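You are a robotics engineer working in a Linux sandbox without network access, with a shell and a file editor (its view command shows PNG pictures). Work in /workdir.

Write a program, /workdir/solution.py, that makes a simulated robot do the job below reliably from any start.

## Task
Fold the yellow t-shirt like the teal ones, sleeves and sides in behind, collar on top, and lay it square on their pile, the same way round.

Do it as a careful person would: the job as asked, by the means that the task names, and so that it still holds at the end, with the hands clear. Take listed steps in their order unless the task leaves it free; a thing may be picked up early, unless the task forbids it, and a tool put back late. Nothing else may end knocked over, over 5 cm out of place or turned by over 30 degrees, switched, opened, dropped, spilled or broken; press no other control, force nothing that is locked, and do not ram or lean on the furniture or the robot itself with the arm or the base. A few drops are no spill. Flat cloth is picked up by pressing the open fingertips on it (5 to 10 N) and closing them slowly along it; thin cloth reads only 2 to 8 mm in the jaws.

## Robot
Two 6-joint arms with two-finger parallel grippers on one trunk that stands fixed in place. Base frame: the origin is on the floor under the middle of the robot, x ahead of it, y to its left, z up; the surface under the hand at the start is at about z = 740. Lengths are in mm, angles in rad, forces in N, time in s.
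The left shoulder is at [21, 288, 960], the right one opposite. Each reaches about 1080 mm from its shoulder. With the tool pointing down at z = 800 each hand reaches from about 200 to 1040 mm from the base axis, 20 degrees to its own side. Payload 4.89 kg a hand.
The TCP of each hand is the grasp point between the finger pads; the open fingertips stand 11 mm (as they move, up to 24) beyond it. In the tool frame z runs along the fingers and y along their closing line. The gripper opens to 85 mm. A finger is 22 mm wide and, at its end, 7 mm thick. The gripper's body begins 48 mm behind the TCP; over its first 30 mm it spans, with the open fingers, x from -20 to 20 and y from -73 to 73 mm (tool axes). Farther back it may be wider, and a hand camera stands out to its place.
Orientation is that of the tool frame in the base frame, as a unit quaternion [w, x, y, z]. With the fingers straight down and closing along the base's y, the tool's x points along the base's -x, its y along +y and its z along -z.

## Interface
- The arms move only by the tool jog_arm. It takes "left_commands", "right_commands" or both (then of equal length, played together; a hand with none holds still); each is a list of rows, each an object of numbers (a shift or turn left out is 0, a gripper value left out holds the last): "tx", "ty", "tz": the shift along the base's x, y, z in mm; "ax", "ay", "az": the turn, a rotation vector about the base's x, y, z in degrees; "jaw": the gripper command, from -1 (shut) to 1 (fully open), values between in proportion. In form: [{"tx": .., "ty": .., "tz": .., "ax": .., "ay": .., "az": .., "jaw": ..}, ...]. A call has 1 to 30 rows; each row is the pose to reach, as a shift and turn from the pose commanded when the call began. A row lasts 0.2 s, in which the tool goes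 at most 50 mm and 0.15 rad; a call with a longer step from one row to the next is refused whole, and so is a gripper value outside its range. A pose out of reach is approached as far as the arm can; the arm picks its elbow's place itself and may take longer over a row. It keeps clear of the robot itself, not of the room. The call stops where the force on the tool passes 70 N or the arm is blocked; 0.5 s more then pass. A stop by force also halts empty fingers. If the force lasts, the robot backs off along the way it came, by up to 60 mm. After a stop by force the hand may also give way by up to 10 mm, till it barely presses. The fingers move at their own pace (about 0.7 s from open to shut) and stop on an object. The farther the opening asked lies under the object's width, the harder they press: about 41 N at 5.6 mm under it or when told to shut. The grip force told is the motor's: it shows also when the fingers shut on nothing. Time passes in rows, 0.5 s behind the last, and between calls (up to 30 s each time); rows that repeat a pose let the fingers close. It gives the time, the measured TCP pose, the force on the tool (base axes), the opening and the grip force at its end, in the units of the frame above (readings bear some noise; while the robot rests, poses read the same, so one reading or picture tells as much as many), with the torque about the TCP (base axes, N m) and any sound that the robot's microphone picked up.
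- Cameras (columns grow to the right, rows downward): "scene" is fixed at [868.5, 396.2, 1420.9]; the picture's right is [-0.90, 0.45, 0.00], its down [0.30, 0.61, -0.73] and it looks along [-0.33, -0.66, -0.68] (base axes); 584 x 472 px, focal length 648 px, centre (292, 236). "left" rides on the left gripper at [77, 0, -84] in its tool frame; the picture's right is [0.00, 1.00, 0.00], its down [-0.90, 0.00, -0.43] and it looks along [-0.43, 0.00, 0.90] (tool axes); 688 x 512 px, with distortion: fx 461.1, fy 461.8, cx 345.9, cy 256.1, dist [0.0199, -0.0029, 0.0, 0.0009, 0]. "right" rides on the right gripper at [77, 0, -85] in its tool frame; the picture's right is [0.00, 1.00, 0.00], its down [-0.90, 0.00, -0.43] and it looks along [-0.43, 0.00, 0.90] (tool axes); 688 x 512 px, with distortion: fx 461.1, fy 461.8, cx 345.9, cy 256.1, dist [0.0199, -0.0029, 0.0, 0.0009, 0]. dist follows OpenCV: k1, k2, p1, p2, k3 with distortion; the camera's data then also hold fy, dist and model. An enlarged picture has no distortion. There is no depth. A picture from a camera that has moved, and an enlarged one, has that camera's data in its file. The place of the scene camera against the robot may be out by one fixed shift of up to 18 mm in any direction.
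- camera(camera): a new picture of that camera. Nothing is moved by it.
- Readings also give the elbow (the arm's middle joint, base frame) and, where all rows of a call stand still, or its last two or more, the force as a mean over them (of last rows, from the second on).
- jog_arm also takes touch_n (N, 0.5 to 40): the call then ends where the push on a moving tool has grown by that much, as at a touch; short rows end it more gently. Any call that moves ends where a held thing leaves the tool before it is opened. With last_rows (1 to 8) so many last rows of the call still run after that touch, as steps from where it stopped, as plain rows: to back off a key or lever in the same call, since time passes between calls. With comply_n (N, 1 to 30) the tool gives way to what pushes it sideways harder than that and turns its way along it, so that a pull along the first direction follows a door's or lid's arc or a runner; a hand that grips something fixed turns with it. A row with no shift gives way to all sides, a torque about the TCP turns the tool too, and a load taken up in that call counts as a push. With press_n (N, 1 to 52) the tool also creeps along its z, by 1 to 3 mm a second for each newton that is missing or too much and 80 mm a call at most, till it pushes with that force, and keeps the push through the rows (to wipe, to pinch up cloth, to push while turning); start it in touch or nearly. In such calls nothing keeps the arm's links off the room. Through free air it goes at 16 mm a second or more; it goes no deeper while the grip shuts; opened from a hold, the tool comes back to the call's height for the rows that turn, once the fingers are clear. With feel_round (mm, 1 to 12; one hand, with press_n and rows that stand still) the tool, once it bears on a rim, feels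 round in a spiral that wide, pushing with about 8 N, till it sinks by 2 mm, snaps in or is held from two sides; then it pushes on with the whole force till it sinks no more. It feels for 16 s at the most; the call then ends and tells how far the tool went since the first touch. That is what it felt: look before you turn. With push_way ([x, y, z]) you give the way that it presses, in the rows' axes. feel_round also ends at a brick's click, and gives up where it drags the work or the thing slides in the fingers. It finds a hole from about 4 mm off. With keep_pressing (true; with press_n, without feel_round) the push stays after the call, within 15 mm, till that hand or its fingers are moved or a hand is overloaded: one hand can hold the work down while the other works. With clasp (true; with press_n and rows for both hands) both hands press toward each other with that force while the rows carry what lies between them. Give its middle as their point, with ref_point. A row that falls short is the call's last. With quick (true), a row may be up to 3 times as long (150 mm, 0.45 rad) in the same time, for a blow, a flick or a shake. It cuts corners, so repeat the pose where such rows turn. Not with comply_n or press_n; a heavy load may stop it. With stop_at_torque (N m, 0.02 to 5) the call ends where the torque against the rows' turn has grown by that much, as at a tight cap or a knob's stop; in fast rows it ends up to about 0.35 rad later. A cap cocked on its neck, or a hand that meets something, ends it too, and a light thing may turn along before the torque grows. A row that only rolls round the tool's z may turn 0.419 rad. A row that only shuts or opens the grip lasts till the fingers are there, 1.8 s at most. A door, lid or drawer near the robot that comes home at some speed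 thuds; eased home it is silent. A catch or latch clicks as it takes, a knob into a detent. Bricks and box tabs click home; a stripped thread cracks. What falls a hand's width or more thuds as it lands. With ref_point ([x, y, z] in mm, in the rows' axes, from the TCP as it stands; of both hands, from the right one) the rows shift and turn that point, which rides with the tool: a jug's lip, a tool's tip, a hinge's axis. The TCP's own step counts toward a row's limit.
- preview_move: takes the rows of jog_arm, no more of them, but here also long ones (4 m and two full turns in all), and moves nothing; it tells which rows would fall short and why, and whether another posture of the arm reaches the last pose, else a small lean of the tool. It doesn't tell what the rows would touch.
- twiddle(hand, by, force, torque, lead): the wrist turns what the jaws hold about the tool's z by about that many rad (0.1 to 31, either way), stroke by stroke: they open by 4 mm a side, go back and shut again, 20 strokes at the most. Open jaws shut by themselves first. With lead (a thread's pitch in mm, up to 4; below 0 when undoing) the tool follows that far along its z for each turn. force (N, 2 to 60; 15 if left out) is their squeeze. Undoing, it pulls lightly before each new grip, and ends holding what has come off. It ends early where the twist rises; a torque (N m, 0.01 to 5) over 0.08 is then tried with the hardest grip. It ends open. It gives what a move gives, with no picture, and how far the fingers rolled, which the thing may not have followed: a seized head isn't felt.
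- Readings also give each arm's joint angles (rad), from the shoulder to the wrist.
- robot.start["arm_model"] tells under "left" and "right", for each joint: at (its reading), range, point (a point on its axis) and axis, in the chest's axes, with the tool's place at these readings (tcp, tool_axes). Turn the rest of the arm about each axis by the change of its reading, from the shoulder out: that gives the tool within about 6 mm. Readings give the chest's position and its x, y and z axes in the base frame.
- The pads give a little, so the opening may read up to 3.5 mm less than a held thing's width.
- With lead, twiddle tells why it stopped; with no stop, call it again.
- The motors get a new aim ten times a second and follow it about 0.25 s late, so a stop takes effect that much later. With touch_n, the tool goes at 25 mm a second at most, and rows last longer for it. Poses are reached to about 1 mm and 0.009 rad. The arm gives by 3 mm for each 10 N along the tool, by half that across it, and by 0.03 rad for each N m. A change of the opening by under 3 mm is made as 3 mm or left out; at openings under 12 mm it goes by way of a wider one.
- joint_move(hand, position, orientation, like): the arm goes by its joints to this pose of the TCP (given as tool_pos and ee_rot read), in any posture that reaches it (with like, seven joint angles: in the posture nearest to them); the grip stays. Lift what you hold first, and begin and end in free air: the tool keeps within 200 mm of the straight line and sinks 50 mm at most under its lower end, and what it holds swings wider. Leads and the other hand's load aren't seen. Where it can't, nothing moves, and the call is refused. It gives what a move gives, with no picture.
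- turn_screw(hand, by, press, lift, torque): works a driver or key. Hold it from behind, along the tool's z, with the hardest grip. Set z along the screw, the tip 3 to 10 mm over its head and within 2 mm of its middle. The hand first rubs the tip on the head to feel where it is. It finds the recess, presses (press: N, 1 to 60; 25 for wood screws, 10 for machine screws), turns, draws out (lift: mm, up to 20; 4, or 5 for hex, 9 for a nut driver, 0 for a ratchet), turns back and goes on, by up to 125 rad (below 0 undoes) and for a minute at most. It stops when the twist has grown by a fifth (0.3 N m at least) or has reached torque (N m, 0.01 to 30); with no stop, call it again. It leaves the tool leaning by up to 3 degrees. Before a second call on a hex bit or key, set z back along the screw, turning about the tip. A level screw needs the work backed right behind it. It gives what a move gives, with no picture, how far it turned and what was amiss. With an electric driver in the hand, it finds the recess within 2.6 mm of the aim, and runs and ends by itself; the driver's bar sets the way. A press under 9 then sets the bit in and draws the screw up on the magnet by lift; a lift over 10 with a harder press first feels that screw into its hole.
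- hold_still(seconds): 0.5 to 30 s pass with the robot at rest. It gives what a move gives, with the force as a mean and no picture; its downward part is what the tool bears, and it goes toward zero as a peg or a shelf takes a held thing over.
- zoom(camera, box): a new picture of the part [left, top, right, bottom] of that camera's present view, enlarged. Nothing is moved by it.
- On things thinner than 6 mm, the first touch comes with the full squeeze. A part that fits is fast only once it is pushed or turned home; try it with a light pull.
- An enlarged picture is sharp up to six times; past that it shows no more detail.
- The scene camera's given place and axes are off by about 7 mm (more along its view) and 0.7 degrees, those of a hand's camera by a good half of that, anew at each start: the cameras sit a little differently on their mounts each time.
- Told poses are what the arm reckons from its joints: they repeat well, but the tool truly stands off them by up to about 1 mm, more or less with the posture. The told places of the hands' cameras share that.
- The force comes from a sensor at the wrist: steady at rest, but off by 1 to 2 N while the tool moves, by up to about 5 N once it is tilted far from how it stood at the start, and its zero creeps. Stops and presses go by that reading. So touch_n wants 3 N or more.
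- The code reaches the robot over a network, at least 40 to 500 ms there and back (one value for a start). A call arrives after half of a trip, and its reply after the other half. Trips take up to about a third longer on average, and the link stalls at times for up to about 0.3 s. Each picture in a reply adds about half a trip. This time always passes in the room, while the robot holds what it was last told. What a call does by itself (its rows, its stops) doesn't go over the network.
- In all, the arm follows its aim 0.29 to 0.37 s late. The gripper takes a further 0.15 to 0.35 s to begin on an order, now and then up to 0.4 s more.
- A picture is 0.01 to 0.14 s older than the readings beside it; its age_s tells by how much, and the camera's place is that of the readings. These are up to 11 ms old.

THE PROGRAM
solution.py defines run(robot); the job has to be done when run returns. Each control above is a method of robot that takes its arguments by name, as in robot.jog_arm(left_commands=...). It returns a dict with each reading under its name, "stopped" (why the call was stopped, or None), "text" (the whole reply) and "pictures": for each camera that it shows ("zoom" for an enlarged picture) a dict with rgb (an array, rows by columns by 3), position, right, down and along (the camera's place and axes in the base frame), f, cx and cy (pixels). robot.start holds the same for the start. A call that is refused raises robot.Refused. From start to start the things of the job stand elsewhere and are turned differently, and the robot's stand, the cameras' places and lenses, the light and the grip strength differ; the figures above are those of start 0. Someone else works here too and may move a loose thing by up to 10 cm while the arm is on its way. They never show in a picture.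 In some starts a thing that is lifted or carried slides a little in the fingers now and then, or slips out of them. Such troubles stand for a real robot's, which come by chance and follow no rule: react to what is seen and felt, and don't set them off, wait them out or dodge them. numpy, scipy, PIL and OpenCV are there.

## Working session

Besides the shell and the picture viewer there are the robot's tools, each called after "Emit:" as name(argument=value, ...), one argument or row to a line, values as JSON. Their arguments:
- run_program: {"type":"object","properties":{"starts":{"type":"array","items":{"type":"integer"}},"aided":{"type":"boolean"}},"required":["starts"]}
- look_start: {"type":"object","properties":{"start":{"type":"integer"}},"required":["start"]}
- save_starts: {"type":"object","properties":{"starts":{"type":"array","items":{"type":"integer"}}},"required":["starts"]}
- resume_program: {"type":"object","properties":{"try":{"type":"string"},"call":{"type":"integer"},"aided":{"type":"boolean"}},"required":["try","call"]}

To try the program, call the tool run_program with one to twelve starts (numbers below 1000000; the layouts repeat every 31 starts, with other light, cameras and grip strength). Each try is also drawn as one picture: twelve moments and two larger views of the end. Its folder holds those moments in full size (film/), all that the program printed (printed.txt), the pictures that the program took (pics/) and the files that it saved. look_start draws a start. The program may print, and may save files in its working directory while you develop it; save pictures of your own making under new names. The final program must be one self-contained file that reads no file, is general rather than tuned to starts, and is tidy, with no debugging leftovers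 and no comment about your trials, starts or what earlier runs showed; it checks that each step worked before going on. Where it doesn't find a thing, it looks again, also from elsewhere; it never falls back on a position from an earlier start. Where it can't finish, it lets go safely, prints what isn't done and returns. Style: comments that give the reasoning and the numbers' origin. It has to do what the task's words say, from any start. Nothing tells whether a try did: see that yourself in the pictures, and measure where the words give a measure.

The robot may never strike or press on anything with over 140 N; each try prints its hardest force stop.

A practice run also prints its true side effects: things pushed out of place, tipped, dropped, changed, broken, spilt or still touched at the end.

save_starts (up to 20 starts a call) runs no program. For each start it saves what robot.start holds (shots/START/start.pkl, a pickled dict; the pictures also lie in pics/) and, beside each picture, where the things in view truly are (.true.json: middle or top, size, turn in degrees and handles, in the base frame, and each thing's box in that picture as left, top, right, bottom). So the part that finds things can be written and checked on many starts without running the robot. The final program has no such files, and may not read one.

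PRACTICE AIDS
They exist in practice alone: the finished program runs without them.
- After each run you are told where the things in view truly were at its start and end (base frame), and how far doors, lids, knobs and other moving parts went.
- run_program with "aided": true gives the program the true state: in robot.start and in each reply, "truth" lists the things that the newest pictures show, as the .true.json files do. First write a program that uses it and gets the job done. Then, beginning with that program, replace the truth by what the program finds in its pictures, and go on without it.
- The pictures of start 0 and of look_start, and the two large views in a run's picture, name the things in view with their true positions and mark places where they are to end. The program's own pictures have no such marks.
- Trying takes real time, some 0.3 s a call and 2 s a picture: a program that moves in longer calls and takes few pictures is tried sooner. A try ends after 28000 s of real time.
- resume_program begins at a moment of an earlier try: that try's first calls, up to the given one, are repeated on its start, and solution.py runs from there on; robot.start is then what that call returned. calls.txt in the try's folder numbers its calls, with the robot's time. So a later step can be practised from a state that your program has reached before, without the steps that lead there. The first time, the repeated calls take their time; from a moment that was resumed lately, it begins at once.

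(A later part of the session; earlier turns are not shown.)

```bash
cd /workdir; cat src/e_job.py
```

```text
# ---------------------------------------------------------------- the job

class Job:
    def __init__(self, robot):
        self.robot, self.arms = robot, Arms(robot)
        self.table = self.pile = self.bench = self.spot = None

    # ------------------------------------------------------------ looking

    def shot(self, camera):
        return View(self.robot.camera(camera=camera)["pictures"][camera])

    def viewpoint(self, point, yaw=None, height=580.0, hands=HANDS):
        """The hand and pose that show a point from most nearly above, the other arm parked."""
        best = None
        for hand in hands:
            other = HANDS[hand == "left"]
            outward = arm_bearing(hand, point)
            yaws = [outward] if yaw is None else [near_yaw(hand, point, yaw + turn) for turn in (0, -20, 20)]
            poses, costs = [], []
            for (k, heading), rise, slant in itertools.product(enumerate(yaws), (0, -40, -80), range(-8, 41, 6)):
                # The camera sits 77 mm to the side of the fingers and 108 mm behind their tips,
                # and looks 25.5 degrees across them. The point is put 5 degrees over the
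                # picture's middle, away from the fingers.
                pose = np.r_[0, 0, 0, heading, (slant + 5 - 25.5) * unit(heading)]
                camera = at(point - (height + rise) * np.tan(np.radians(slant)) * unit(heading), TABLE + height + rise)
                pose[:3] = camera - rotation(pose).apply([77, 0, -108])
                poses.append(pose)
                costs.append(abs(slant) - 0.15 * rise + 6 * (k > 0) + norm(point - BASE[hand][:2]) / 100)
            poses, parked = np.array(poses), PARK[other][None]
            room = (joint_room(poses, parked) if hand == "left" else joint_room(parked, poses)).ravel()
            costs = np.array(costs) + 5 * np.maximum(10 - room, 0)
            if best is None or costs.min() < best[0]:
                best = costs.min(), hand, poses[costs.argmin()]
        return best[1:]

    def look(self, point, yaw=None, height=580.0):
        hand, pose = self.viewpoint(np.asarray(point, float), yaw, height)
        self.arms.travel({**PARK, hand: pose}, opening=85)
        return self.shot(hand)

    def survey(self):
        """Map the table from four pairs of places, which together show all that is in reach."""
        views = []
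        for points in (([420, 380], [420, -380]), ([760, 420], [760, -420]), ([720, 160], [720, -160]),
                       ([400, 160], [400, -160])):
            self.arms.travel({hand: self.viewpoint(np.array(point), 0, hands=[hand])[1]
                              for hand, point in zip(HANDS, points)}, opening=85)
            views += [self.shot(hand) for hand in HANDS]
        piles = [o for o in (view.patch(view.cloth(view.teal), PILE_EDGE) for view in views) if o]
        shirts = [o for o in (view.shirt() for view in views) if o]
        self.table = TableMap(views)
        self.pile = Pile(max(piles, key=lambda o: (o.whole, o.area)))
        self.spot = max(shirts, key=lambda o: (o.whole, o.area)).centre
        self.bench = Frame(*choose_bench(self.table)[1:])
        note("bench", self.bench.origin, self.bench.heading)

    def find_pile(self):
        view = self.look(self.pile.centre, height=500)
        self.pile = Pile(view.patch(view.cloth(view.teal), PILE_EDGE))
        note("pile", self.pile.centre, self.pile.frame.heading, self.pile.length, self.pile.width)

    def find_shirt(self, yaw=None):
        for _ in range(2):
            shirt = self.look(self.spot, yaw).shirt()
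            moved, self.spot = norm(shirt.centre - self.spot), shirt.centre
            if shirt.whole or moved < 30:
                break
        note("shirt", shirt.centre.round(), round(shirt.area), shirt.whole)
        return shirt

    # ------------------------------------------------------------ handling cloth

    def pinch(self, poses, gap=GAP, press=None):
        """Press the open fingertips on the cloth and close them along it."""
        self.arms.travel({**PARK, **{hand: pose + 45 * LIFT for hand, pose in poses.items()}}, opening=gap)
        if P.get("hover"):
            [self.shot(hand) for hand in poses]
        self.arms.follow({hand: [pose + 7 * LIFT] for hand, pose in poses.items()}, step=25)
        rows = [jog_row(np.zeros(3), np.zeros(3), gap * k) for k in P.get("rows", (1, 1, 0.5, 0))]
        self.arms.jog(press_n=press or P.get("press", 7), push_way=[0, 0, -1], **{hand + "_commands": rows for hand in poses})
        if any(self.arms.width(hand) < 1.3 for hand in poses):
            self.release(poses)
            raise Setback("a pinch took too little cloth")

    def check_hold(self, hands):
        if any(self.arms.width(hand) < 0.6 for hand in hands):
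            raise Setback("a hand holds no cloth")

    def release(self, hands):
        self.arms.jog(**{hand + "_commands": [jog_row(np.zeros(3), np.zeros(3), self.arms.width(hand) + P.get("open", 20))]
                         for hand in hands})
        self.arms.withdraw(hands)

    def stretch(self, expected):
        """Draw the hands apart till the cloth is taut, ease off, and give their distance."""
        def span():
            return between(*(self.arms.pose(hand)[:2] for hand in HANDS))[3:5]

        line, before = span()
        steps = np.arange(1, 1 + max(2, int((expected + 90 - before) / 30)))
        self.arms.jog(touch_n=4, **{hand + "_commands": [
            jog_row(at(SIDE[hand] * 15 * k * unit(line), 0), np.zeros(3), None) for k in steps] for hand in HANDS})
        self.check_hold(HANDS)
        note("stretch", before, span()[1])
        return span()[1] - P.get("ease", 32)

    def hang_and_lay(self, stations, paths, gap=GAP):
        self.pinch({hand: paths[hand][0] for hand in HANDS}, gap)
        paths = {hand: [path[1], np.r_[path[2][:4], path[3][4:]]] for hand, path in paths.items()}
        self.arms.follow(paths)
        self.check_hold(HANDS)
        stations = np.array(stations[3:])
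        stations[:, 4] = self.stretch(stations[0, 4])
        begin = {hand: self.arms.pose(hand) for hand in HANDS}
        stations = np.vstack([stations[:1], stations])
        _, room, paths = plan_carry(stations, {hand: [pose[3]] for hand, pose in begin.items()}, begin)
        note("lay room", room, [np.round(paths[h][-1]) for h in HANDS])
        self.arms.follow({hand: path[1:-7] for hand, path in paths.items()})
        self.check_hold(HANDS)
        if P.get("scene"):
            self.shot("scene")
        self.arms.follow({hand: path[-7:] for hand, path in paths.items()})
        self.release(HANDS)

    # ------------------------------------------------------------ the steps

    def open_heap(self, shirt):
        apart = norm(shirt.points[:, None] - shirt.points)
        ends = shirt.points[list(np.unravel_index(apart.argmax(), apart.shape))]
        left, right = sorted((shirt.grip_near(end, P.get("radius", 28)) for end in ends), key=lambda point: -point[1])
        _, room, stations, paths, hem, heading = plan_opening(self.table, between(left, right))
        note("open", left, right, "room", room, "to", hem, heading, [np.round(paths[h][0]) for h in HANDS])
        self.spot = hem + 150 * unit(heading)
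        try:
            self.hang_and_lay(stations, paths, P.get("hgap", GAP))
        except Setback:
            self.spot = shirt.centre
            P.update(P.get("retry", dict(radius=26, hgap=45, press=10)))
            raise

    def spread(self, shirt, frame, first, second):
        """Hang the shirt by its hem and lay it on the bench. Face down, the right hand needs the
        corner to the left of the heading, and face up the other."""
        grips = [corner + INSET * (frame.axes[0] + side * frame.axes[1]) for corner, side in ((first, -1), (second, 1))]
        pinch = between(*(grips if face_up(shirt, frame) else grips[::-1]))
        stations = hang_and_lay(pinch, HEM_DROP, hem_station(self.bench.origin, self.bench.heading), self.bench.heading + 180, P.get('laytrail', 40))
        _, room, paths = plan_carry(stations, square_to(pinch[3]))
        note("spread", pinch.round(), "face up", face_up(shirt, frame), "room", room, [np.round(paths[h][0]) for h in HANDS])
        if room < -5:
            raise RuntimeError("no room")
        self.spot = self.bench.point(LENGTH / 2, 0)
        self.hang_and_lay(stations, paths)

    def turn_over(self, moves, way, height, gap=GAP):
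        cost, room, paths, first = plan_fold(moves, way, height)
        note("fold", np.round(moves).tolist(), first, round(cost), room, [np.round(paths[h][k]) for h in HANDS for k in (0, -1)])
        self.pinch({hand: paths[hand][0] for hand in HANDS}, gap)
        self.arms.follow({hand: path[1:4] for hand, path in paths.items()}, step=30)
        if P.get("hover"):
            [self.shot(hand) for hand in HANDS]
        self.arms.follow({hand: path[4:] for hand, path in paths.items()}, step=30)
        if P.get("hover"):
            [self.shot(hand) for hand in HANDS]
        self.check_hold(HANDS)
        self.release(HANDS)

    def sleeve_grip(self, shirt, frame, side):
        """A point just inside the outer corner of a cuff."""
        local = frame.local(shirt.points) * [1, side]
        tip = shirt.points[np.where(local[:, 0] > 220, local[:, 1], 0).argmax()]
        return shirt.grip_near(tip, P.get("cradius", 42))

    def fold_sides(self, shirt, frame):
        for side in P.get("order", (1, -1)):
            corner = 24, frame.edge(shirt, side, 35)[0] - P.get("hinset", 16)
            cuff = frame.local(self.sleeve_grip(shirt, frame, side)) * [1, side]
            note("grips", corner, cuff)
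            self.turn_over(side_fold(frame, side, corner, cuff), frame.heading + 90 * side, P.get("h1", 20), P.get("gap", GAP))
            shirt = self.find_shirt(frame.heading + 180)
            note("edges", [frame.edge(shirt, side, np.arange(15, LENGTH - 20, 30)).round() for side in (1, -1)])
        return shirt

    def halve(self, strip, frame):
        top = frame.length(strip)
        local = frame.local(strip.points)
        moves = []
        for side in (1, -1):
            across = frame.edge(strip, side, 30)[0] - P.get("hinside", 22)
            hem = local[(local[:, 0] < 100) & (np.abs(side * local[:, 1] - across) < 8), 0].min()
            moves.append((frame.point(hem + INSET, side * across), frame.point(top - P.get("short", 22) - INSET, side * across)))
        self.turn_over(moves, frame.heading + 180, P.get("h2", 26), P.get("gap2", 36))
        return self.find_shirt(frame.heading + 180)

    def stack(self, packet, frame):
        local = frame.local(packet.points)
        top, fold = frame.length(packet), np.median(local[(np.abs(local[:, 1]) < 60) & (local[:, 0] < 300), 0])
        by_fold = P.get("byfold")
        along = fold + P.get("below", 16) if by_fold else top - P.get("below", 48)
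        reach = [frame.edge(packet, side, along + 15 * bool(by_fold), 10)[0] - P.get("inside", 22) for side in (-1, 1)]
        pinch = between(frame.point(along, -reach[0]), frame.point(along, reach[1]))
        note("packet", fold, top, [frame.edge(packet, side, np.arange(fold + 10, top, 25)).round() for side in (1, -1)])
        pile, line, span = self.pile.frame, self.pile.frame.heading + 90, pinch[4]
        margin = (self.pile.length - (top - fold)) / 2
        drop, end = (top - along, margin + along - fold) if by_fold else (along - fold, margin + along - fold)
        way = -1 if by_fold else 1
        inward = 1 if by_fold else -1

        def over(back, height, trail=0):
            return station(pile.point(end - way * back, 0), PILE_TOP + height, line, span, way * trail)

        pinch[5] = P.get("pinchlean", 0) * -inward
        trail = P.get("trail", 40)
        stations = [pinch, station(frame.point(along + inward * 0.25 * drop, 0), TABLE + 0.55 * drop, pinch[3], span),
                    station(frame.point(along + inward * 0.7 * drop, 0), PILE_TOP + drop + 40, pinch[3], span),
                    over(drop + 30, drop + 40), over(drop + 25, drop - 3), over(drop - 10, drop - 25),
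                    over(0.6 * drop, 0.62 * drop, trail / 2), over(0.25 * drop, 0.3 * drop + 12, trail), over(0, P.get("h3", 22), trail)]
        yaws = square_to(pinch[3] + 90 * P.get("sideways", 0))
        _, room, paths = plan_carry(stations, yaws)
        note("stack", pinch.round(), "room", room, [np.round(paths[h][k]) for h in HANDS for k in (0, -1)])
        tilt = P.get("tilt", 0)
        for hand in HANDS:
            if tilt:
                paths[hand][0] = np.r_[paths[hand][0][:4], tilt * inward * frame.axes[0]]
            paths[hand][0] = paths[hand][0] + (12 + tilt / 4) * LIFT
        self.pinch({hand: paths[hand][0] for hand in HANDS}, P.get("sgap", 50), P.get("spress"))
        for first, last, step in ((1, 3, 30), (3, 4, 40), (4, 6, 15), (6, 9, 20)):
            self.arms.follow({hand: path[first:last] for hand, path in paths.items()}, step=step)
            self.check_hold(HANDS)
            if P.get("scene"):
                self.shot("scene")
        self.release(HANDS)
        self.look(self.pile.centre, self.pile.frame.heading, height=450)
        self.shot("scene")

    def run(self):
        if P.get("resume"):
            self.arms.reading = self.robot.hold_still(seconds=0.5)
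            self.spot, self.pile = np.array(P["spot"], float), type("pile", (), dict(centre=np.array(P["pile"], float)))
            self.find_pile()
            if P["resume"] == "packet":
                frame = Frame(*P["frame"])
                return self.stack(self.find_shirt(frame.heading + 180), frame)
            if P["resume"] == "strip":
                frame = Frame(*P["frame"])
                return self.stack(self.halve(self.find_shirt(frame.heading + 180), frame), frame)
        else:
            self.survey()
            self.find_pile()
        for _ in range(6):
            shirt = self.find_shirt()
            hem = find_hem(shirt)
            body = hem and not face_up(shirt, hem[0]) and body_frame(shirt, hem[0])
            try:
                if not hem:
                    self.open_heap(shirt)
                elif not body or abs(wrap(body.heading - 180)) > 90:
                    self.spread(shirt, *hem)
                else:
                    note("frame", body.origin, body.heading)
                    self.stack(self.halve(self.fold_sides(shirt, body), body), body)
                    return
            except Setback as why:
                note("SETBACK", why)
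                if "too little" not in str(why) or body:
                    return
```

View /workdir/start0/pics/000_scene.png

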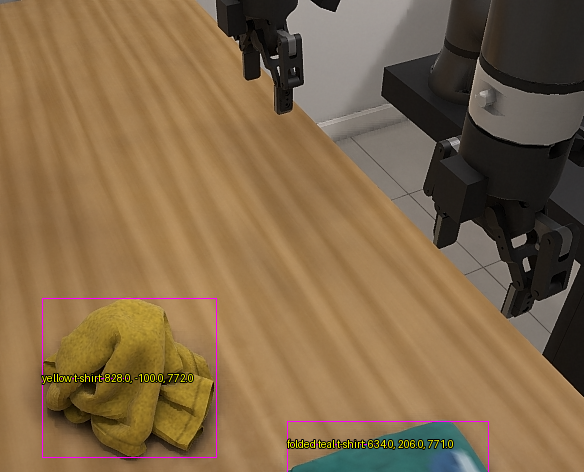

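```bash
cd /workdir; ls runs | tail -30; cat dev/stages.py dev/tail.py dev/loc.py dev/mk.sh dev/build.sh; ls runs/016_start7 runs/016_start7/pics | head -80
```

```text
012_start4
012_start7
012_start8
013_start0
013_start1
013_start16
013_start17
013_start2
013_start3
013_start4
013_start7
013_start8
013_start9
014_start9
015_start0
015_start1
015_start2
015_start3
016_start11
016_start14
016_start25
016_start27
016_start30
016_start35
016_start38
016_start4
016_start42
016_start58
016_start66
016_start7
import sys,glob,re,os; sys.path.insert(0,'/workdir/dev')
from loc import *; from data import PILE
# stages.py PREFIX starts [res]: the looks from the flat shirt on, in the shirt's frame; then the pile
res=float(sys.argv[3]) if len(sys.argv)>3 else 1.5
rows=[]
for n in eval(sys.argv[2]):
    r=sorted(glob.glob(f'/workdir/runs/{sys.argv[1]}*_start{n}'))[-1]; log=open(r+'/log.txt').read()
    m=re.findall(r'^frame \[ *([-\d.]+) +([-\d.]+) *\] ([-\d.]+)',log,re.M)
    if not m: continue
    F=Frame([float(m[-1][0]),float(m[-1][1])],float(m[-1][2]))
    ims=[]
    for f in sorted(glob.glob(r+'/pics/*t.png'))[10:]:
        p=pic(f)
        if p['position'][2]<1100: continue
        sh=View(p).shirt()
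        if not sh: continue
        x,y,a=PILE[n%31]; c=np.array([x,y])
        if norm(sh.centre-c)<110: ims.append(local(p,Frame(c-215*unit(a+90),a+90),z=785,res=res,tag=f'{n} '+os.path.basename(f)[:3]))
        else: ims.append(local(p,F,res=res,tag=f'{n} '+os.path.basename(f)[:3]))
    ims=ims[-5:]; rows+=ims+[ims[0]*0]*(5-len(ims))
save(rows,5)
import sys,glob,cv2,numpy as np,os
# tail.py PREFIX starts count width : the last pictures of each run
k=int(sys.argv[3]); w=int(sys.argv[4]); rows=[]; skip=int(sys.argv[5]) if len(sys.argv)>5 else 0
for n in eval(sys.argv[2]):
    r=sorted(glob.glob(f'/workdir/runs/{sys.argv[1]}*_start{n}*'))[-1]; ims=[]
    fs=sorted(glob.glob(r+'/pics/*.png')); fs=fs[:len(fs)-skip]
    for x in fs[-k:]:
        im=cv2.resize(cv2.imread(x),(w,w*3//4),interpolation=cv2.INTER_AREA); cv2.putText(im,f'{n} '+os.path.basename(x)[:-4],(3,14),0,0.5,(0,0,255),1); ims.append(im)
    rows.append(np.hstack(ims+[ims[0]*0]*(k-len(ims))))
cv2.imwrite('/tmp/a.png',np.vstack(rows))
import sys; sys.path.insert(0,'/workdir/dev')
from core import *; import core; from lib import loadpic
core.note=lambda *a:0
def pic(f):
    p=loadpic(f if f[0]=='/' else '/workdir/runs/'+f); return {k:np.array(v) if isinstance(v,list) else v for k,v in p.items()}
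def local(p,F,z=745,s=(-30,460),v=270,res=1.0,marks=(),tag=''):
    S,V=np.meshgrid(np.arange(s[1],s[0],-res),np.arange(v,-v,-res),indexing='ij')
    X=F.point(S,V); uv=to_pixels(p,np.concatenate([X,np.full(S.shape+(1,),z)],-1)).astype(np.float32)
    im=cv2.remap(p['rgb'],uv[...,0],uv[...,1],cv2.INTER_LINEAR)[:,:,::-1].copy()
    px=lambda a,b:(int((v-b)/res),int((s[1]-a)/res))
    for a in range(0,s[1],50):
        cv2.putText(im,str(a),(2,px(a,0)[1]+4),0,0.4,(255,255,255),1)
        for b in range(-250,251,50): cv2.circle(im,px(a,b),1,(255,255,255),-1)
    for m in marks: cv2.circle(im,px(*m),4,(0,0,255),1)
    cv2.putText(im,tag,(40,14),0,0.5,(255,0,0),1)
    return im
def save(ims,cols):
    ims=list(ims)
    while len(ims)%cols: ims.append(ims[0]*0)
    cv2.imwrite('/tmp/a.png',np.vstack([np.hstack(ims[i:i+cols]) for i in range(0,len(ims),cols)]))
# mk.sh 'VARIANTS dict' : dev solution with per-start parameters
cd /workdir; sh dev/build.sh; cp dev/core.py solution.py
cat >> solution.py <<X


def run(robot):
    import os, traceback
    n = int(os.getcwd().split('start')[-1].split('_')[0])
    V = $1
    P.update(V.get('all', {})); P.update(V.get(n, {}))
    note(P)
    try:
        Job(robot).run()
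    except Exception:
        note(traceback.format_exc().replace('\n', ' | '))
X
cd /workdir; cat src/[a-z]_*.py > dev/core.py
runs/016_start7:
calls.txt
film
film.png
log.txt
pics
printed.txt
solution.py

runs/016_start7/pics:
000_left.json
000_left.png
000_right.json
000_right.png
000_scene.json
000_scene.png
002_left.json
002_left.png
003_right.json
003_right.png
006_left.json
006_left.png
007_right.json
007_right.png
009_left.json
009_left.png
010_right.json
010_right.png
013_left.json
013_left.png
014_right.json
014_right.png
017_left.json
017_left.png
019_left.json
019_left.png
022_left.json
022_left.png
023_right.json
023_right.png
031_scene.json
031_scene.png
038_right.json
038_right.png
041_left.json
041_left.png
042_right.json
042_right.png
050_scene.json
050_scene.png
057_right.json
057_right.png
060_left.json
060_left.png
061_right.json
061_right.png
066_left.json
066_left.png
067_right.json
067_right.png
070_left.json
070_left.png
071_right.json
071_right.png
076_right.json
076_right.png
078_left.json
078_left.png
079_right.json
079_right.png
085_left.json
085_left.png
086_right.json
086_right.png
088_left.json
088_left.png
089_right.json
089_right.png
094_right.json
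094_right.png
```

```bash
cd /workdir; python dev/stages.py 016 "[7,11,4]" 1.4; cat runs/016_start7/printed.txt | tail -20; grep -v jog runs/016_start7/log.txt | cut -c1-260
```

```text
{'scene': 1, 'hover': 1, 'byfold': 1, 'sgap': 36}
benches ((81.68), array([ 740., -240.]), 160.0, array([ 5., 73.,  0.,  0.,  3.])) ((83.46), array([ 840., -120.]), 180.0, array([ 7., 73.,  4.,  0.,  0.]))
bench [ 740. -240.] 160.0
pile [472.32 264.68] 9.82 215.64 177.66
shirt [738.  98.] 27951 True
open [727.47 205.16 ] [760.80  -4.96] room 20.66 to [ 540. -140.] -100.0 [array([727., 205., 740., -81.,   0.,  -0.]), array([761.,  -5., 740., -81.,   0.,  -0.])]
stretch 212.71 499.03
lay room 11.49 [array([ 257., -400.,  754.,  -10.,  -10.,  -10.]), array([ 717., -481.,  754.,  -10.,   -0.,   -0.])]
shirt [ 502. -306.] 103710 False
hem? [ 726. -483.] [ 669. -170.] {'bow': (63.86), 'width': (317.91), 'seam': (0.04), 'flaw': (85.66)} [[141.0, 129.0, 112.0], [182.0, 201.0, 216.0]]
hem? [ 678. -426.] [ 669. -170.] {'bow': (27.85), 'width': (255.94), 'seam': (0.03), 'flaw': (50.89)} [[173.0, 165.0, 154.0], [142.0, 152.0, 160.0]]
hem? [ 669. -170.] [ 359. -132.] {'bow': (7.26), 'width': (312.03), 'seam': (0.16), 'flaw': (13.14)} [[162.0, 165.0, 165.0], [157.0, 157.0, 158.0]]
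hem? [ 359. -132.] [ 275. -402.] {'bow': (34.42), 'width': (282.44), 'seam': (0.01), 'flaw': (51.66)} [[157.0, 168.0, 178.0], [144.0, 142.0, 131.0]]
spread [ 512. -169.  740.   -7.  276.    0.] face up True room 20.85 [array([ 649., -186.,  740.,   -7.,    0.,   -0.]), array([ 375., -152.,  740.,   -7.,    0.,   -0.])]
stretch 275.93 316.86
lay room 2.28 [array([ 772., -100.,  754.,   70.,  -10.,  -10.]), array([ 674., -368.,  754.,   70.,  -38.,   14.])]
shirt [ 537. -163.] 142034 False
hem? [ 430. -327.] [ 690. -375.] {'bow': (37.29), 'width': (264.70), 'seam': (0.06), 'flaw': (124.44)} [[248.0, 264.0, 280.0], [146.0, 154.0, 162.0]]
hem? [ 690. -375.] [788. -87.] {'bow': (8.79), 'width': (304.54), 'seam': (0.15), 'flaw': (13.02)} [[160.0, 158.0, 159.0], [152.0, 152.0, 152.0]]
hem? [788. -87.] [561.  30.] {'bow': (34.82), 'width': (255.82), 'seam': (0.05), 'flaw': (124.08)} [[146.0, 151.0, 157.0], [251.0, 264.0, 277.0]]
hem? [788. -87.] [519.  90.] {'bow': (61.17), 'width': (321.78), 'seam': (0.04), 'flaw': (113.22)} [[186.0, 197.0, 208.0], [198.0, 210.0, 218.0]]
hem? [519.  90.] [ 313. -133.] {'bow': (30.50), 'width': (303.48), 'seam': (0.02), 'flaw': (83.09)} [[139.0, 117.0, 137.0], [205.0, 246.0, 279.0]]
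body [311. 311. 312. 312. 311. 310. 309. 310. 310. 310. 310. 311. 311. 311. 311. 312. 313.] 435.18 142033.85
frame [ 737.41 -236.03] 160.32
grips (24, (140.08)) [323.59 209.95]
fold [[[668.0, -360.0], [704.0, -258.0]], [[362.0, -325.0], [437.0, -114.0]]] right 0 24.00 [array([ 362., -325.,  740.,  -20.,    0.,   -0.]), array([ 437., -114.,  760.,  -20.,  -14.,  -40.]), array([ 668., -360.,  740.,  -20.,    0.,   -0.]), array([ 704., 
shirt [ 558. -133.] 109671 True
edges [array([93., 93., 93., 95., 95., 95., 95., 95., 94., 94., 93., 90., 89.]), array([149., 150., 149., 150., 151., 151., 152., 153., 196., 222., 230.,       199., 156.])]
grips (24, (132.35)) [305.68 208.03  ]
fold [[[759.0, -103.0], [728.0, -191.0]], [[520.0, 63.0], [446.0, -144.0]]] right 0 24.00 [array([520.,  63., 740., -20.,   0.,  -0.]), array([ 446., -144.,  760.,  -20.,   14.,   40.]), array([ 759., -103.,  740.,  -20.,    0.,   -0.]), array([ 728., -191.,  
shirt [ 548. -163.] 76317 True
edges [array([78., 79., 81., 85., 86., 87., 89., 88., 89., 89., 88., 85., 86.]), array([ 85.,  88.,  89.,  91.,  94.,  95.,  96.,  96.,  97., 100., 102.,       103., 104.])]
fold [[[719.0, -290.0], [355.0, -160.0]], [[757.0, -174.0], [397.0, -45.0]]] right 5 14.38 [array([ 757., -174.,  740., -110.,   -3.,   -8.]), array([ 397.,  -45.,  766., -110.,   40.,  -14.]), array([ 719., -290.,  740.,   70.,    0.,    0.]), array([ 355., -
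shirt [ 460. -127.] 40784 True
packet 191.45 415.16 [array([85., 85., 87., 88., 88., 87., 84., 91., 76.]), array([107., 107., 108., 108., 106., 107., 107., 105.,  62.])]
stack [ 546. -156.  740.   70.  149.    0.] room 17.37 [array([ 571.,  -86.,  740., -110.,   -0.,   -0.]), array([365., 322., 804., -80.,   0.,   0.]), array([ 520., -227.,  740.,   70.,    0.,    0.]), array([391., 175., 804., 100.,  39.,   7.])]
```

View /tmp/a.png

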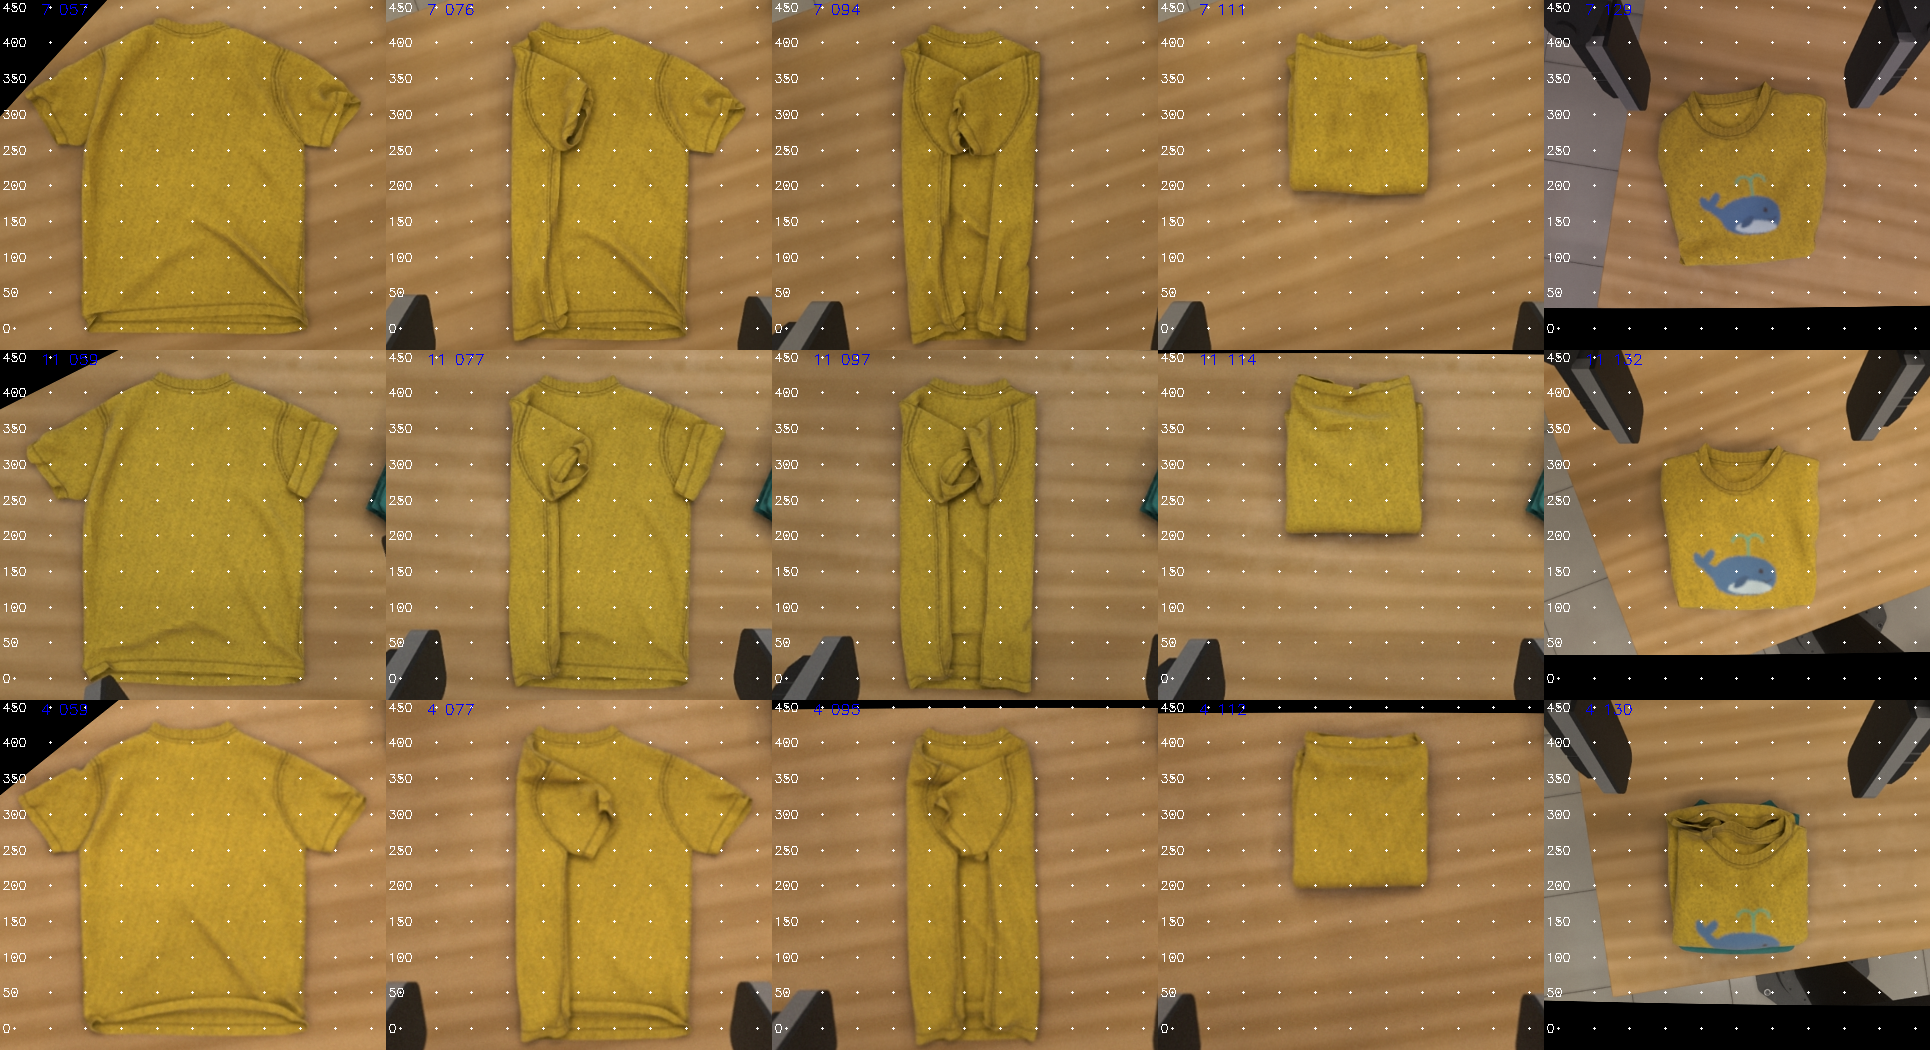

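```bash
cd /workdir; for n in 11 4 35 66 38 58 25 14; do echo == $n; head -1 runs/016_start$n/log.txt; grep -A30 "^packet" runs/016_start$n/log.txt | cut -c1-200 | sed -n '1,9p'; done; python - <<'E'
import pickle
s=pickle.load(open('/workdir/shots/0/start.pkl','rb'))
for j in s['arm_model']['left']['joints'] if 'joints' in s['arm_model']['left'] else [s['arm_model']['left']]: print(j)
E
cat dev/data.py | head -20
```

```text
== 11
{'scene': 1, 'hover': 1, 'byfold': 1, 'tilt': 20, 'sgap': 44}
packet 205.98 425.62 [array([91., 90., 90., 91., 91., 89., 92., 84., 79.]), array([ 99.,  97.,  98.,  99.,  99., 100., 100.,  91.,  83.])]
stack [ 545. -167.  740.   90.  145.    0.] room 16.48 [array([546., -94., 740., -90.,  -0.,  -0.]), array([ 419.,  286.,  804., -110.,   10.,  -10.]), array([ 545., -239.,  740.,   90.,    0.,    0.]
   jog 207.7 l [545 -94 802 -90 -20   0] F[-0.3, -0.6, 1.0] w44.5 r [ 545 -239  803   90  -20    0] F[0.0, 0.5, 0.6] w44.5 
   jog 209.2 l [546 -94 764 -90 -20   0] F[-0.3, -1.0, 1.3] w44.5 r [ 544 -239  763   90  -20    0] F[0.0, 0.5, 0.5] w44.5 
   jog 217.1 l [546 -94 746 -90 -20   0] F[1.0, -0.7, 7.0] w3.9 r [ 545 -239  747   90  -19    0] F[1.6, 0.3, 7.0] w7.3 
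   jog 220.2 l [ 402  -97 1023  -90    0    0] F[0.0, -0.2, -0.9] w3.6 r [ 401 -243 1023   90   -1    0] F[0.1, 0.6, 0.2] w6.4 
   jog 224.0 l [ 638  204 1026 -110    0    0] F[-1.1, -0.5, 0.1] w3.6 r [ 588   69 1025   70    0    0] F[0.0, 0.1, -0.1] w6.4 
   jog 226.9 l [ 601  220  961 -110    0    0] F[-0.5, 0.1, 0.0] w3.6 r [550  83 962  70   0   0] F[0.2, 0.5, -0.4] w6.4 
   jog 230.6 l [ 418  286  804 -110   10  -10] F[-0.1, 0.3, 0.0] w3.6 r [368 149 804  70  37 -14] F[0.1, 0.6, -0.3] w5.3 
== 4
{'scene': 1, 'hover': 1}
packet 199.44 415.78 [array([82., 80., 80., 81., 82., 82., 81., 76., 65.]), array([105., 106., 106., 107., 106., 106., 107., 107.,  98.])]
stack [ 432. -118.  740.   78.  145.    0.] room 31.76 [array([ 447.,  -47.,  740., -102.,   -0.,   -0.]), array([ 462.,  306.,  804., -100.,  -39.,    7.]), array([ 417., -189.,  740.,   78.,    0., 
   jog 211.7 l [ 447  -47  797 -102    0    0] F[-0.2, -0.2, 0.8] w50.3 r [ 417 -189  797   78    0    0] F[0.4, 0.5, -0.4] w50.3 
   jog 213.3 l [ 447  -48  759 -102    0    0] F[-0.1, -0.5, 0.5] w50.3 r [ 418 -190  758   78    0    0] F[-0.1, 0.0, 0.3] w50.3 
   jog 217.4 l [ 448  -48  748 -102    0    0] F[1.0, -1.1, 7.7] w7.4 r [ 417 -189  747   78    0    0] F[-0.9, 0.9, 5.7] w4.7 
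   jog 220.1 l [ 559  -84  987 -102    0    0] F[0.3, -1.3, 0.4] w7.0 r [ 530 -227  988   78    0    0] F[0.5, 0.4, -0.9] w4.7 
   jog 224.6 l [266 339 990 -99   0   0] F[0.5, -1.3, -0.2] w7.0 r [243 195 991  80   0   0] F[0.4, 0.0, -0.4] w4.7 
   jog 227.6 l [ 306  332  926 -100    0    0] F[-0.1, -1.1, 0.4] w7.0 r [281 191 925  80   0   0] F[0.1, 0.6, 0.2] w4.7 
   jog 230.9 l [ 462  306  803 -100  -39    6] F[1.2, 0.5, 2.1] w6.6 r [438 164 805  81 -40   7] F[0.3, 0.3, 1.3] w4.3 
== 35
{'scene': 1, 'hover': 1, 'sgap': 70, 'below': 55, 'spress': 10}
packet 199.68 417.79 [array([87., 86., 87., 88., 87., 86., 82., 67., 44.]), array([100., 100., 100., 102., 102., 103., 101.,  88.,  55.])]
stack [ 405. -152.  740.   90.  141.    0.] room 28.92 [array([406., -82., 740., -90.,  -0.,  -0.]), array([453., 305., 804., -99., -39.,   6.]), array([ 405., -223.,  740.,   90.,    0.,    0.]), arr
   jog 208.0 l [406 -81 798 -90   0   0] F[0.2, 0.2, -0.3] w70.1 r [ 405 -223  797   90    0    0] F[0.2, 0.3, 0.5] w70.1 
   jog 209.7 l [406 -82 759 -90   0   0] F[0.2, 0.7, -0.1] w70.1 r [ 406 -223  759   90    0    0] F[0.1, 0.5, 0.7] w70.1 
   jog 217.5 l [407 -83 746 -90   1   0] F[0.8, 0.6, 9.4] w7.7 r [ 406 -223  747   89    0    0] F[1.7, 0.9, 10.4] w6.4 
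   jog 220.4 l [518 -90 981 -91  -1   0] F[0.3, 0.3, -1.3] w7.0 r [ 518 -234  981   90    0    0] F[0.2, 0.9, 0.5] w6.4 
   jog 224.2 l [262 335 985 -99   0   0] F[0.6, 0.2, -0.6] w7.0 r [239 196 985  81   0   0] F[0.2, 0.1, -0.3] w6.4 
   jog 226.4 l [302 330 920 -99   0   0] F[0.1, 0.5, 0.0] w7.0 r [280 190 920  81   0   0] F[-0.4, 0.3, 0.2] w6.4 
   jog 229.7 l [452 304 804 -99 -39   6] F[1.0, 0.9, 1.8] w7.0 r [430 165 805  81 -40   6] F[-1.2, 0.2, 1.4] w6.1 
== 66
{'scene': 1, 'hover': 1, 'sideways': 1}
packet 203.92 422.31 [array([102., 101., 100., 102., 102., 101., 100.,  91.,  84.]), array([ 89.,  89.,  89.,  89.,  91.,  90.,  86.,  83., -36.])]
stack [ 407. -140.  740.   79.  138.    0.] room 17.88 [array([421., -72., 740., -11.,   0.,  -0.]), array([463., 307., 804.,  -9., -39.,   6.]), array([ 394., -208.,  740.,  -11.,    0.,   -0.]), arr
   jog 212.0 l [421 -72 797 -11   0   0] F[0.3, -0.1, 0.5] w50.4 r [ 394 -208  797  -11    0    0] F[-0.2, 0.8, -0.4] w50.0 
   jog 213.7 l [421 -72 760 -11   0   0] F[0.7, 0.0, 0.5] w50.4 r [ 394 -207  759  -11    0    0] F[-0.8, 0.6, 0.4] w50.0 
   jog 218.7 l [420 -74 748 -11   0   0] F[-0.3, -6.8, 6.7] w8.6 r [ 396 -206  747  -11    0    0] F[0.4, 6.8, 6.9] w3.2 
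   jog 221.5 l [537 -90 989 -11   0   0] F[-1.6, -8.6, -0.8] w7.2 r [ 512 -224  990  -11    0    0] F[1.6, 9.4, -0.5] w3.2 
   jog 225.1 l [265 339 992 -10   0   0] F[-1.5, -10.5, -0.1] w7.2 r [243 203 992  -9   0   0] F[1.5, 9.5, 0.1] w3.2 
   jog 227.4 l [304 333 928  -9   0   0] F[-1.8, -10.7, 0.1] w7.6 r [283 197 928  -9   0   0] F[1.2, 11.2, -0.3] w3.2 
   jog 230.8 l [462 307 804  -9 -40   7] F[-2.5, -8.3, 2.2] w7.2 r [440 172 804  -9 -40   6] F[3.5, 8.8, 2.1] w3.2 
== 38
{'scene': 1, 'hover': 1, 'rise': 0.65, 'sideways': 1, 'sgap': 60, 'inside': 28}
packet 199.98 417.28 [array([90., 89., 90., 90., 90., 89., 88., 88., 44.]), array([101.,  97.,  99., 100., 100., 100., 101.,  82.,  71.])]
stack [408. -99. 740.  79. 131.   0.] room 11.01 [array([421., -35., 740., -11.,   0.,  -0.]), array([521., 344., 804.,  10., -39.,  -7.]), array([ 395., -163.,  740.,  -11.,    0.,   -0.]), array([54
   jog 198.8 l [419 -34 797 -12   0  -1] F[-1.0, 9.0, -1.4] w59.7 r [ 395 -165  798  -12    0    1] F[0.6, -8.7, 1.8] w60.0 
   jog 200.3 l [421 -33 758 -12   0  -1] F[-3.2, 13.7, -2.1] w59.7 r [ 396 -164  760  -12    0    1] F[3.1, -15.2, 2.1] w60.0 
   jog 208.2 l [422 -38 747 -11   0   0] F[-1.5, -3.4, 7.3] w4.2 r [ 397 -160  750  -11    1   -1] F[1.2, 4.2, 6.6] w6.5 
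   jog 210.9 l [535 -65 988 -12   0   0] F[-2.5, -8.7, -0.4] w3.4 r [ 509 -191  988  -11    0    0] F[2.0, 7.7, -0.9] w6.1 
   jog 214.0 l [327 312 991  10   0   0] F[0.9, -10.4, -0.1] w3.4 r [346 183 991  10   0   0] F[-0.1, 9.5, -0.2] w6.1 
   jog 216.1 l [364 317 927   9   0   0] F[0.6, -10.5, 0.2] w3.4 r [386 188 927  10   0   0] F[-1.2, 10.2, 0.0] w6.1 
   jog 219.3 l [521 344 804   9 -40  -7] F[0.3, -9.0, 3.2] w3.4 r [543 215 804  10 -28   0] F[-0.3, 10.5, -0.4] w6.1 
== 58
{'scene': 1, 'hover': 1, 'byfold': 1, 'sgap': 50, 'below': 22}
packet 201.95 420.25 [array([93., 94., 93., 92., 91., 91., 88., 81., 70.]), array([101., 100., 100., 104., 104.,  98.,  97.,  90.,  64.])]
stack [ 532. -111.  740.   79.  151.    0.] room 4.75 [array([ 547.,  -36.,  740., -101.,   -0.,   -0.]), array([277., 409., 804., -84., -14.,   0.]), array([ 517., -185.,  740.,   79.,    0.,    0.])
   jog 205.5 l [ 548  -37  797 -101    0    0] F[-0.1, -0.1, 0.3] w50.3 r [ 518 -185  797   78    0    0] F[0.7, 0.4, 0.0] w50.3 
   jog 207.2 l [ 547  -37  760 -101    0    0] F[-0.2, -0.3, 0.5] w50.3 r [ 517 -184  760   79    0    0] F[0.5, 0.0, 0.3] w50.3 
   jog 215.4 l [ 547  -37  752 -101    0    0] F[-1.1, 0.0, 6.7] w7.1 r [ 518 -184  748   79    1    1] F[1.8, 0.1, 7.1] w7.1 
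   jog 218.4 l [ 412  -12 1015 -101    0    0] F[-0.5, -0.6, -0.3] w6.8 r [ 381 -161 1016   79   -1    0] F[0.5, 0.5, -0.6] w6.8 
   jog 221.9 l [ 502  432 1018  -85    0    0] F[0.0, -1.2, -0.4] w6.8 r [ 518  282 1018   96    0    0] F[0.0, 0.2, -0.5] w6.8 
   jog 224.2 l [463 428 953 -84   0   0] F[0.0, -0.5, 0.4] w6.8 r [478 277 954  96   0   0] F[0.6, -0.2, -0.3] w6.8 
   jog 227.9 l [297 411 824 -84  -9   0] F[0.7, -0.7, 0.1] w6.5 r [317 261 828  96  25   3] F[-0.5, 1.5, -0.2] w6.8  left hand out of reach, approached as far as the arm can right hand out of reach, a
== 25
{'scene': 1, 'hover': 1, 'laytrail': 55, 'byfold': 1, 'sideways': 1, 'sgap': 40, 'below': 24}
packet 188.31 393.18 [array([86., 85., 84., 83., 83., 82., 79., 75.]), array([ 97., 100.,  97., 100., 100., 100., 101.,  89.])]
stack [ 534. -169.  740.   68.  142.    0.] room 17.82 [array([ 561., -104.,  740.,  -22.,    0.,   -0.]), array([409., 304., 804.,  -3.,  10.,  10.]), array([ 507., -235.,  740.,  -22.,    0.,   -0.]
   jog 246.1 l [ 562 -104  797  -22    0    0] F[-0.3, 0.1, -0.1] w40.4 r [ 507 -235  797  -22    0    0] F[-0.4, -1.0, 0.0] w39.6 
   jog 249.1 l [ 562 -103  759  -22    0    0] F[-0.4, 0.5, 0.0] w40.4 r [ 507 -235  759  -22    0    0] F[0.4, -0.2, -0.2] w39.6 
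   jog 254.5 l [ 562 -106  749  -23    0   -1] F[-2.4, -3.9, 6.2] w4.0 r [ 509 -234  748  -22    0    0] F[1.5, 2.9, 7.1] w4.4 
   jog 258.0 l [441 -62 999 -22   0   0] F[-1.8, -4.4, -0.8] w3.6 r [ 386 -193 1000  -22    0    0] F[2.1, 4.3, -0.6] w4.4 
   jog 262.1 l [ 620  296 1003   -3    0    0] F[-0.9, -5.2, -0.4] w3.6 r [ 613  154 1004   -3    0    0] F[0.4, 4.9, -0.5] w4.4 
   jog 265.0 l [580 296 938  -3   0   0] F[-0.1, -4.5, -0.4] w3.6 r [573 155 937  -3   0   0] F[0.7, 4.1, -0.4] w4.4 
   jog 269.6 l [409 304 805  -2  10  10] F[-0.7, -5.4, -0.2] w3.6 r [402 162 804  -3  40  -2] F[-0.5, 3.2, 1.4] w4.4 
== 14
{'scene': 1, 'hover': 1, 'tilt': 25, 'below': 40, 'lean': 0}
packet 213.29 442.30 [array([ 98.,  96.,  97.,  97.,  99., 100., 101.,  98.,  73.]), array([93., 93., 93., 92., 91., 89., 90., 88., 85.])]
stack [ 382. -220.  740.   93.  145.    0.] room 30.39 [array([ 378., -148.,  740.,  -87.,    0.,   -0.]), array([548., 314., 804., -67., -37., -16.]), array([ 387., -293.,  740.,   93.,   -0.,    0.]
   jog 279.4 l [ 379 -148  836  -87   25    2] F[-0.4, -2.2, -1.4] w50.4 r [ 387 -293  859   93   25    1] F[-0.5, 0.4, 0.3] w50.4  right hand out of reach, approached as far as the arm can
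SETBACK a hand fell short of its path
{'at': [0.28623, 0.15603, 0.0, 1.6914, 1.84778, 1.57045, 0.28658], 'range': [[-2.96706, 2.96706], [-1.65806, 1.95477], [0.0, 0.0], [0.03491, 2.86234], [-1.15192, 4.76475], [-2.96706, 2.96706], [-3.05433, 3.05433]], 'point': [[60.0, 420.0, 0.0], [21.0, 287.6, 0.0], [21.0, 287.6, 0.0], [121.4, 394.6, 419.8], [483.2, 288.1, 312.8], [447.3, 166.3, 312.8], [543.2, 138.0, 212.8]], 'axis': [[0.0, 0.0, -1.0], [0.2824, 0.9593, 0.0], [0.0, 0.0, 0.0], [0.2824, 0.9593, 0.0], [-0.2824, -0.9593, 0.0], [0.9593, -0.2824, 0.0004], [-0.0003, 0.0004, 1.0]], 'slides': [False, False, False, False, False, False, False], 'tcp': [543.3, 138.0, 70.8], 'tool_axes': [[-1.0, -0.0003, -0.0003], [-0.0003, 1.0, -0.0004], [0.0003, -0.0004, -1.0]]}
import sys,glob,pickle,json; sys.path.insert(0,'/workdir/dev')
def D(n): return pickle.load(open(glob.glob(f'/workdir/runs/0[01][901]_start{n}/d.pkl')[0],'rb'))
# upper teal shirt: x,y,yaw
PILE={0:(634,206,-97),1:(458,144,-74),2:(383,160,-89),3:(532,175,-88),4:(393,241,-99),5:(399,3,-87),6:(396,519,-76),7:(477,267,-81),8:(429,145,-123),9:(482,176,-63),10:(368,184,-66),11:(483,187,-111),12:(410,-3,-63),13:(570,145,-95),14:(507,213,-67),15:(515,460,-80),16:(331,213,-89),17:(423,209,-89),18:(506,480,-103),19:(493,-57,-104),20:(398,193,-82),21:(411,508,-69),22:(558,110,-81),23:(412,134,-97),24:(459,345,-77),25:(484,227,-93),26:(537,125,-57),27:(373,345,-84),28:(477,38,-101),29:(360,211,-81),30:(412,297,-88)}
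```

```bash
cd /workdir; python - <<'E'
import glob,cv2,numpy as np
rows=[]
for n in (7,11,4):
    fs=sorted(glob.glob(f'runs/016_start{n}/pics/*scene.png'))[-5:]
    rows.append(np.hstack([cv2.resize(cv2.imread(f),(400,323),interpolation=cv2.INTER_AREA) for f in fs]))
cv2.imwrite('/tmp/a.png',np.vstack(rows))
E
```

```text
(no output)
```

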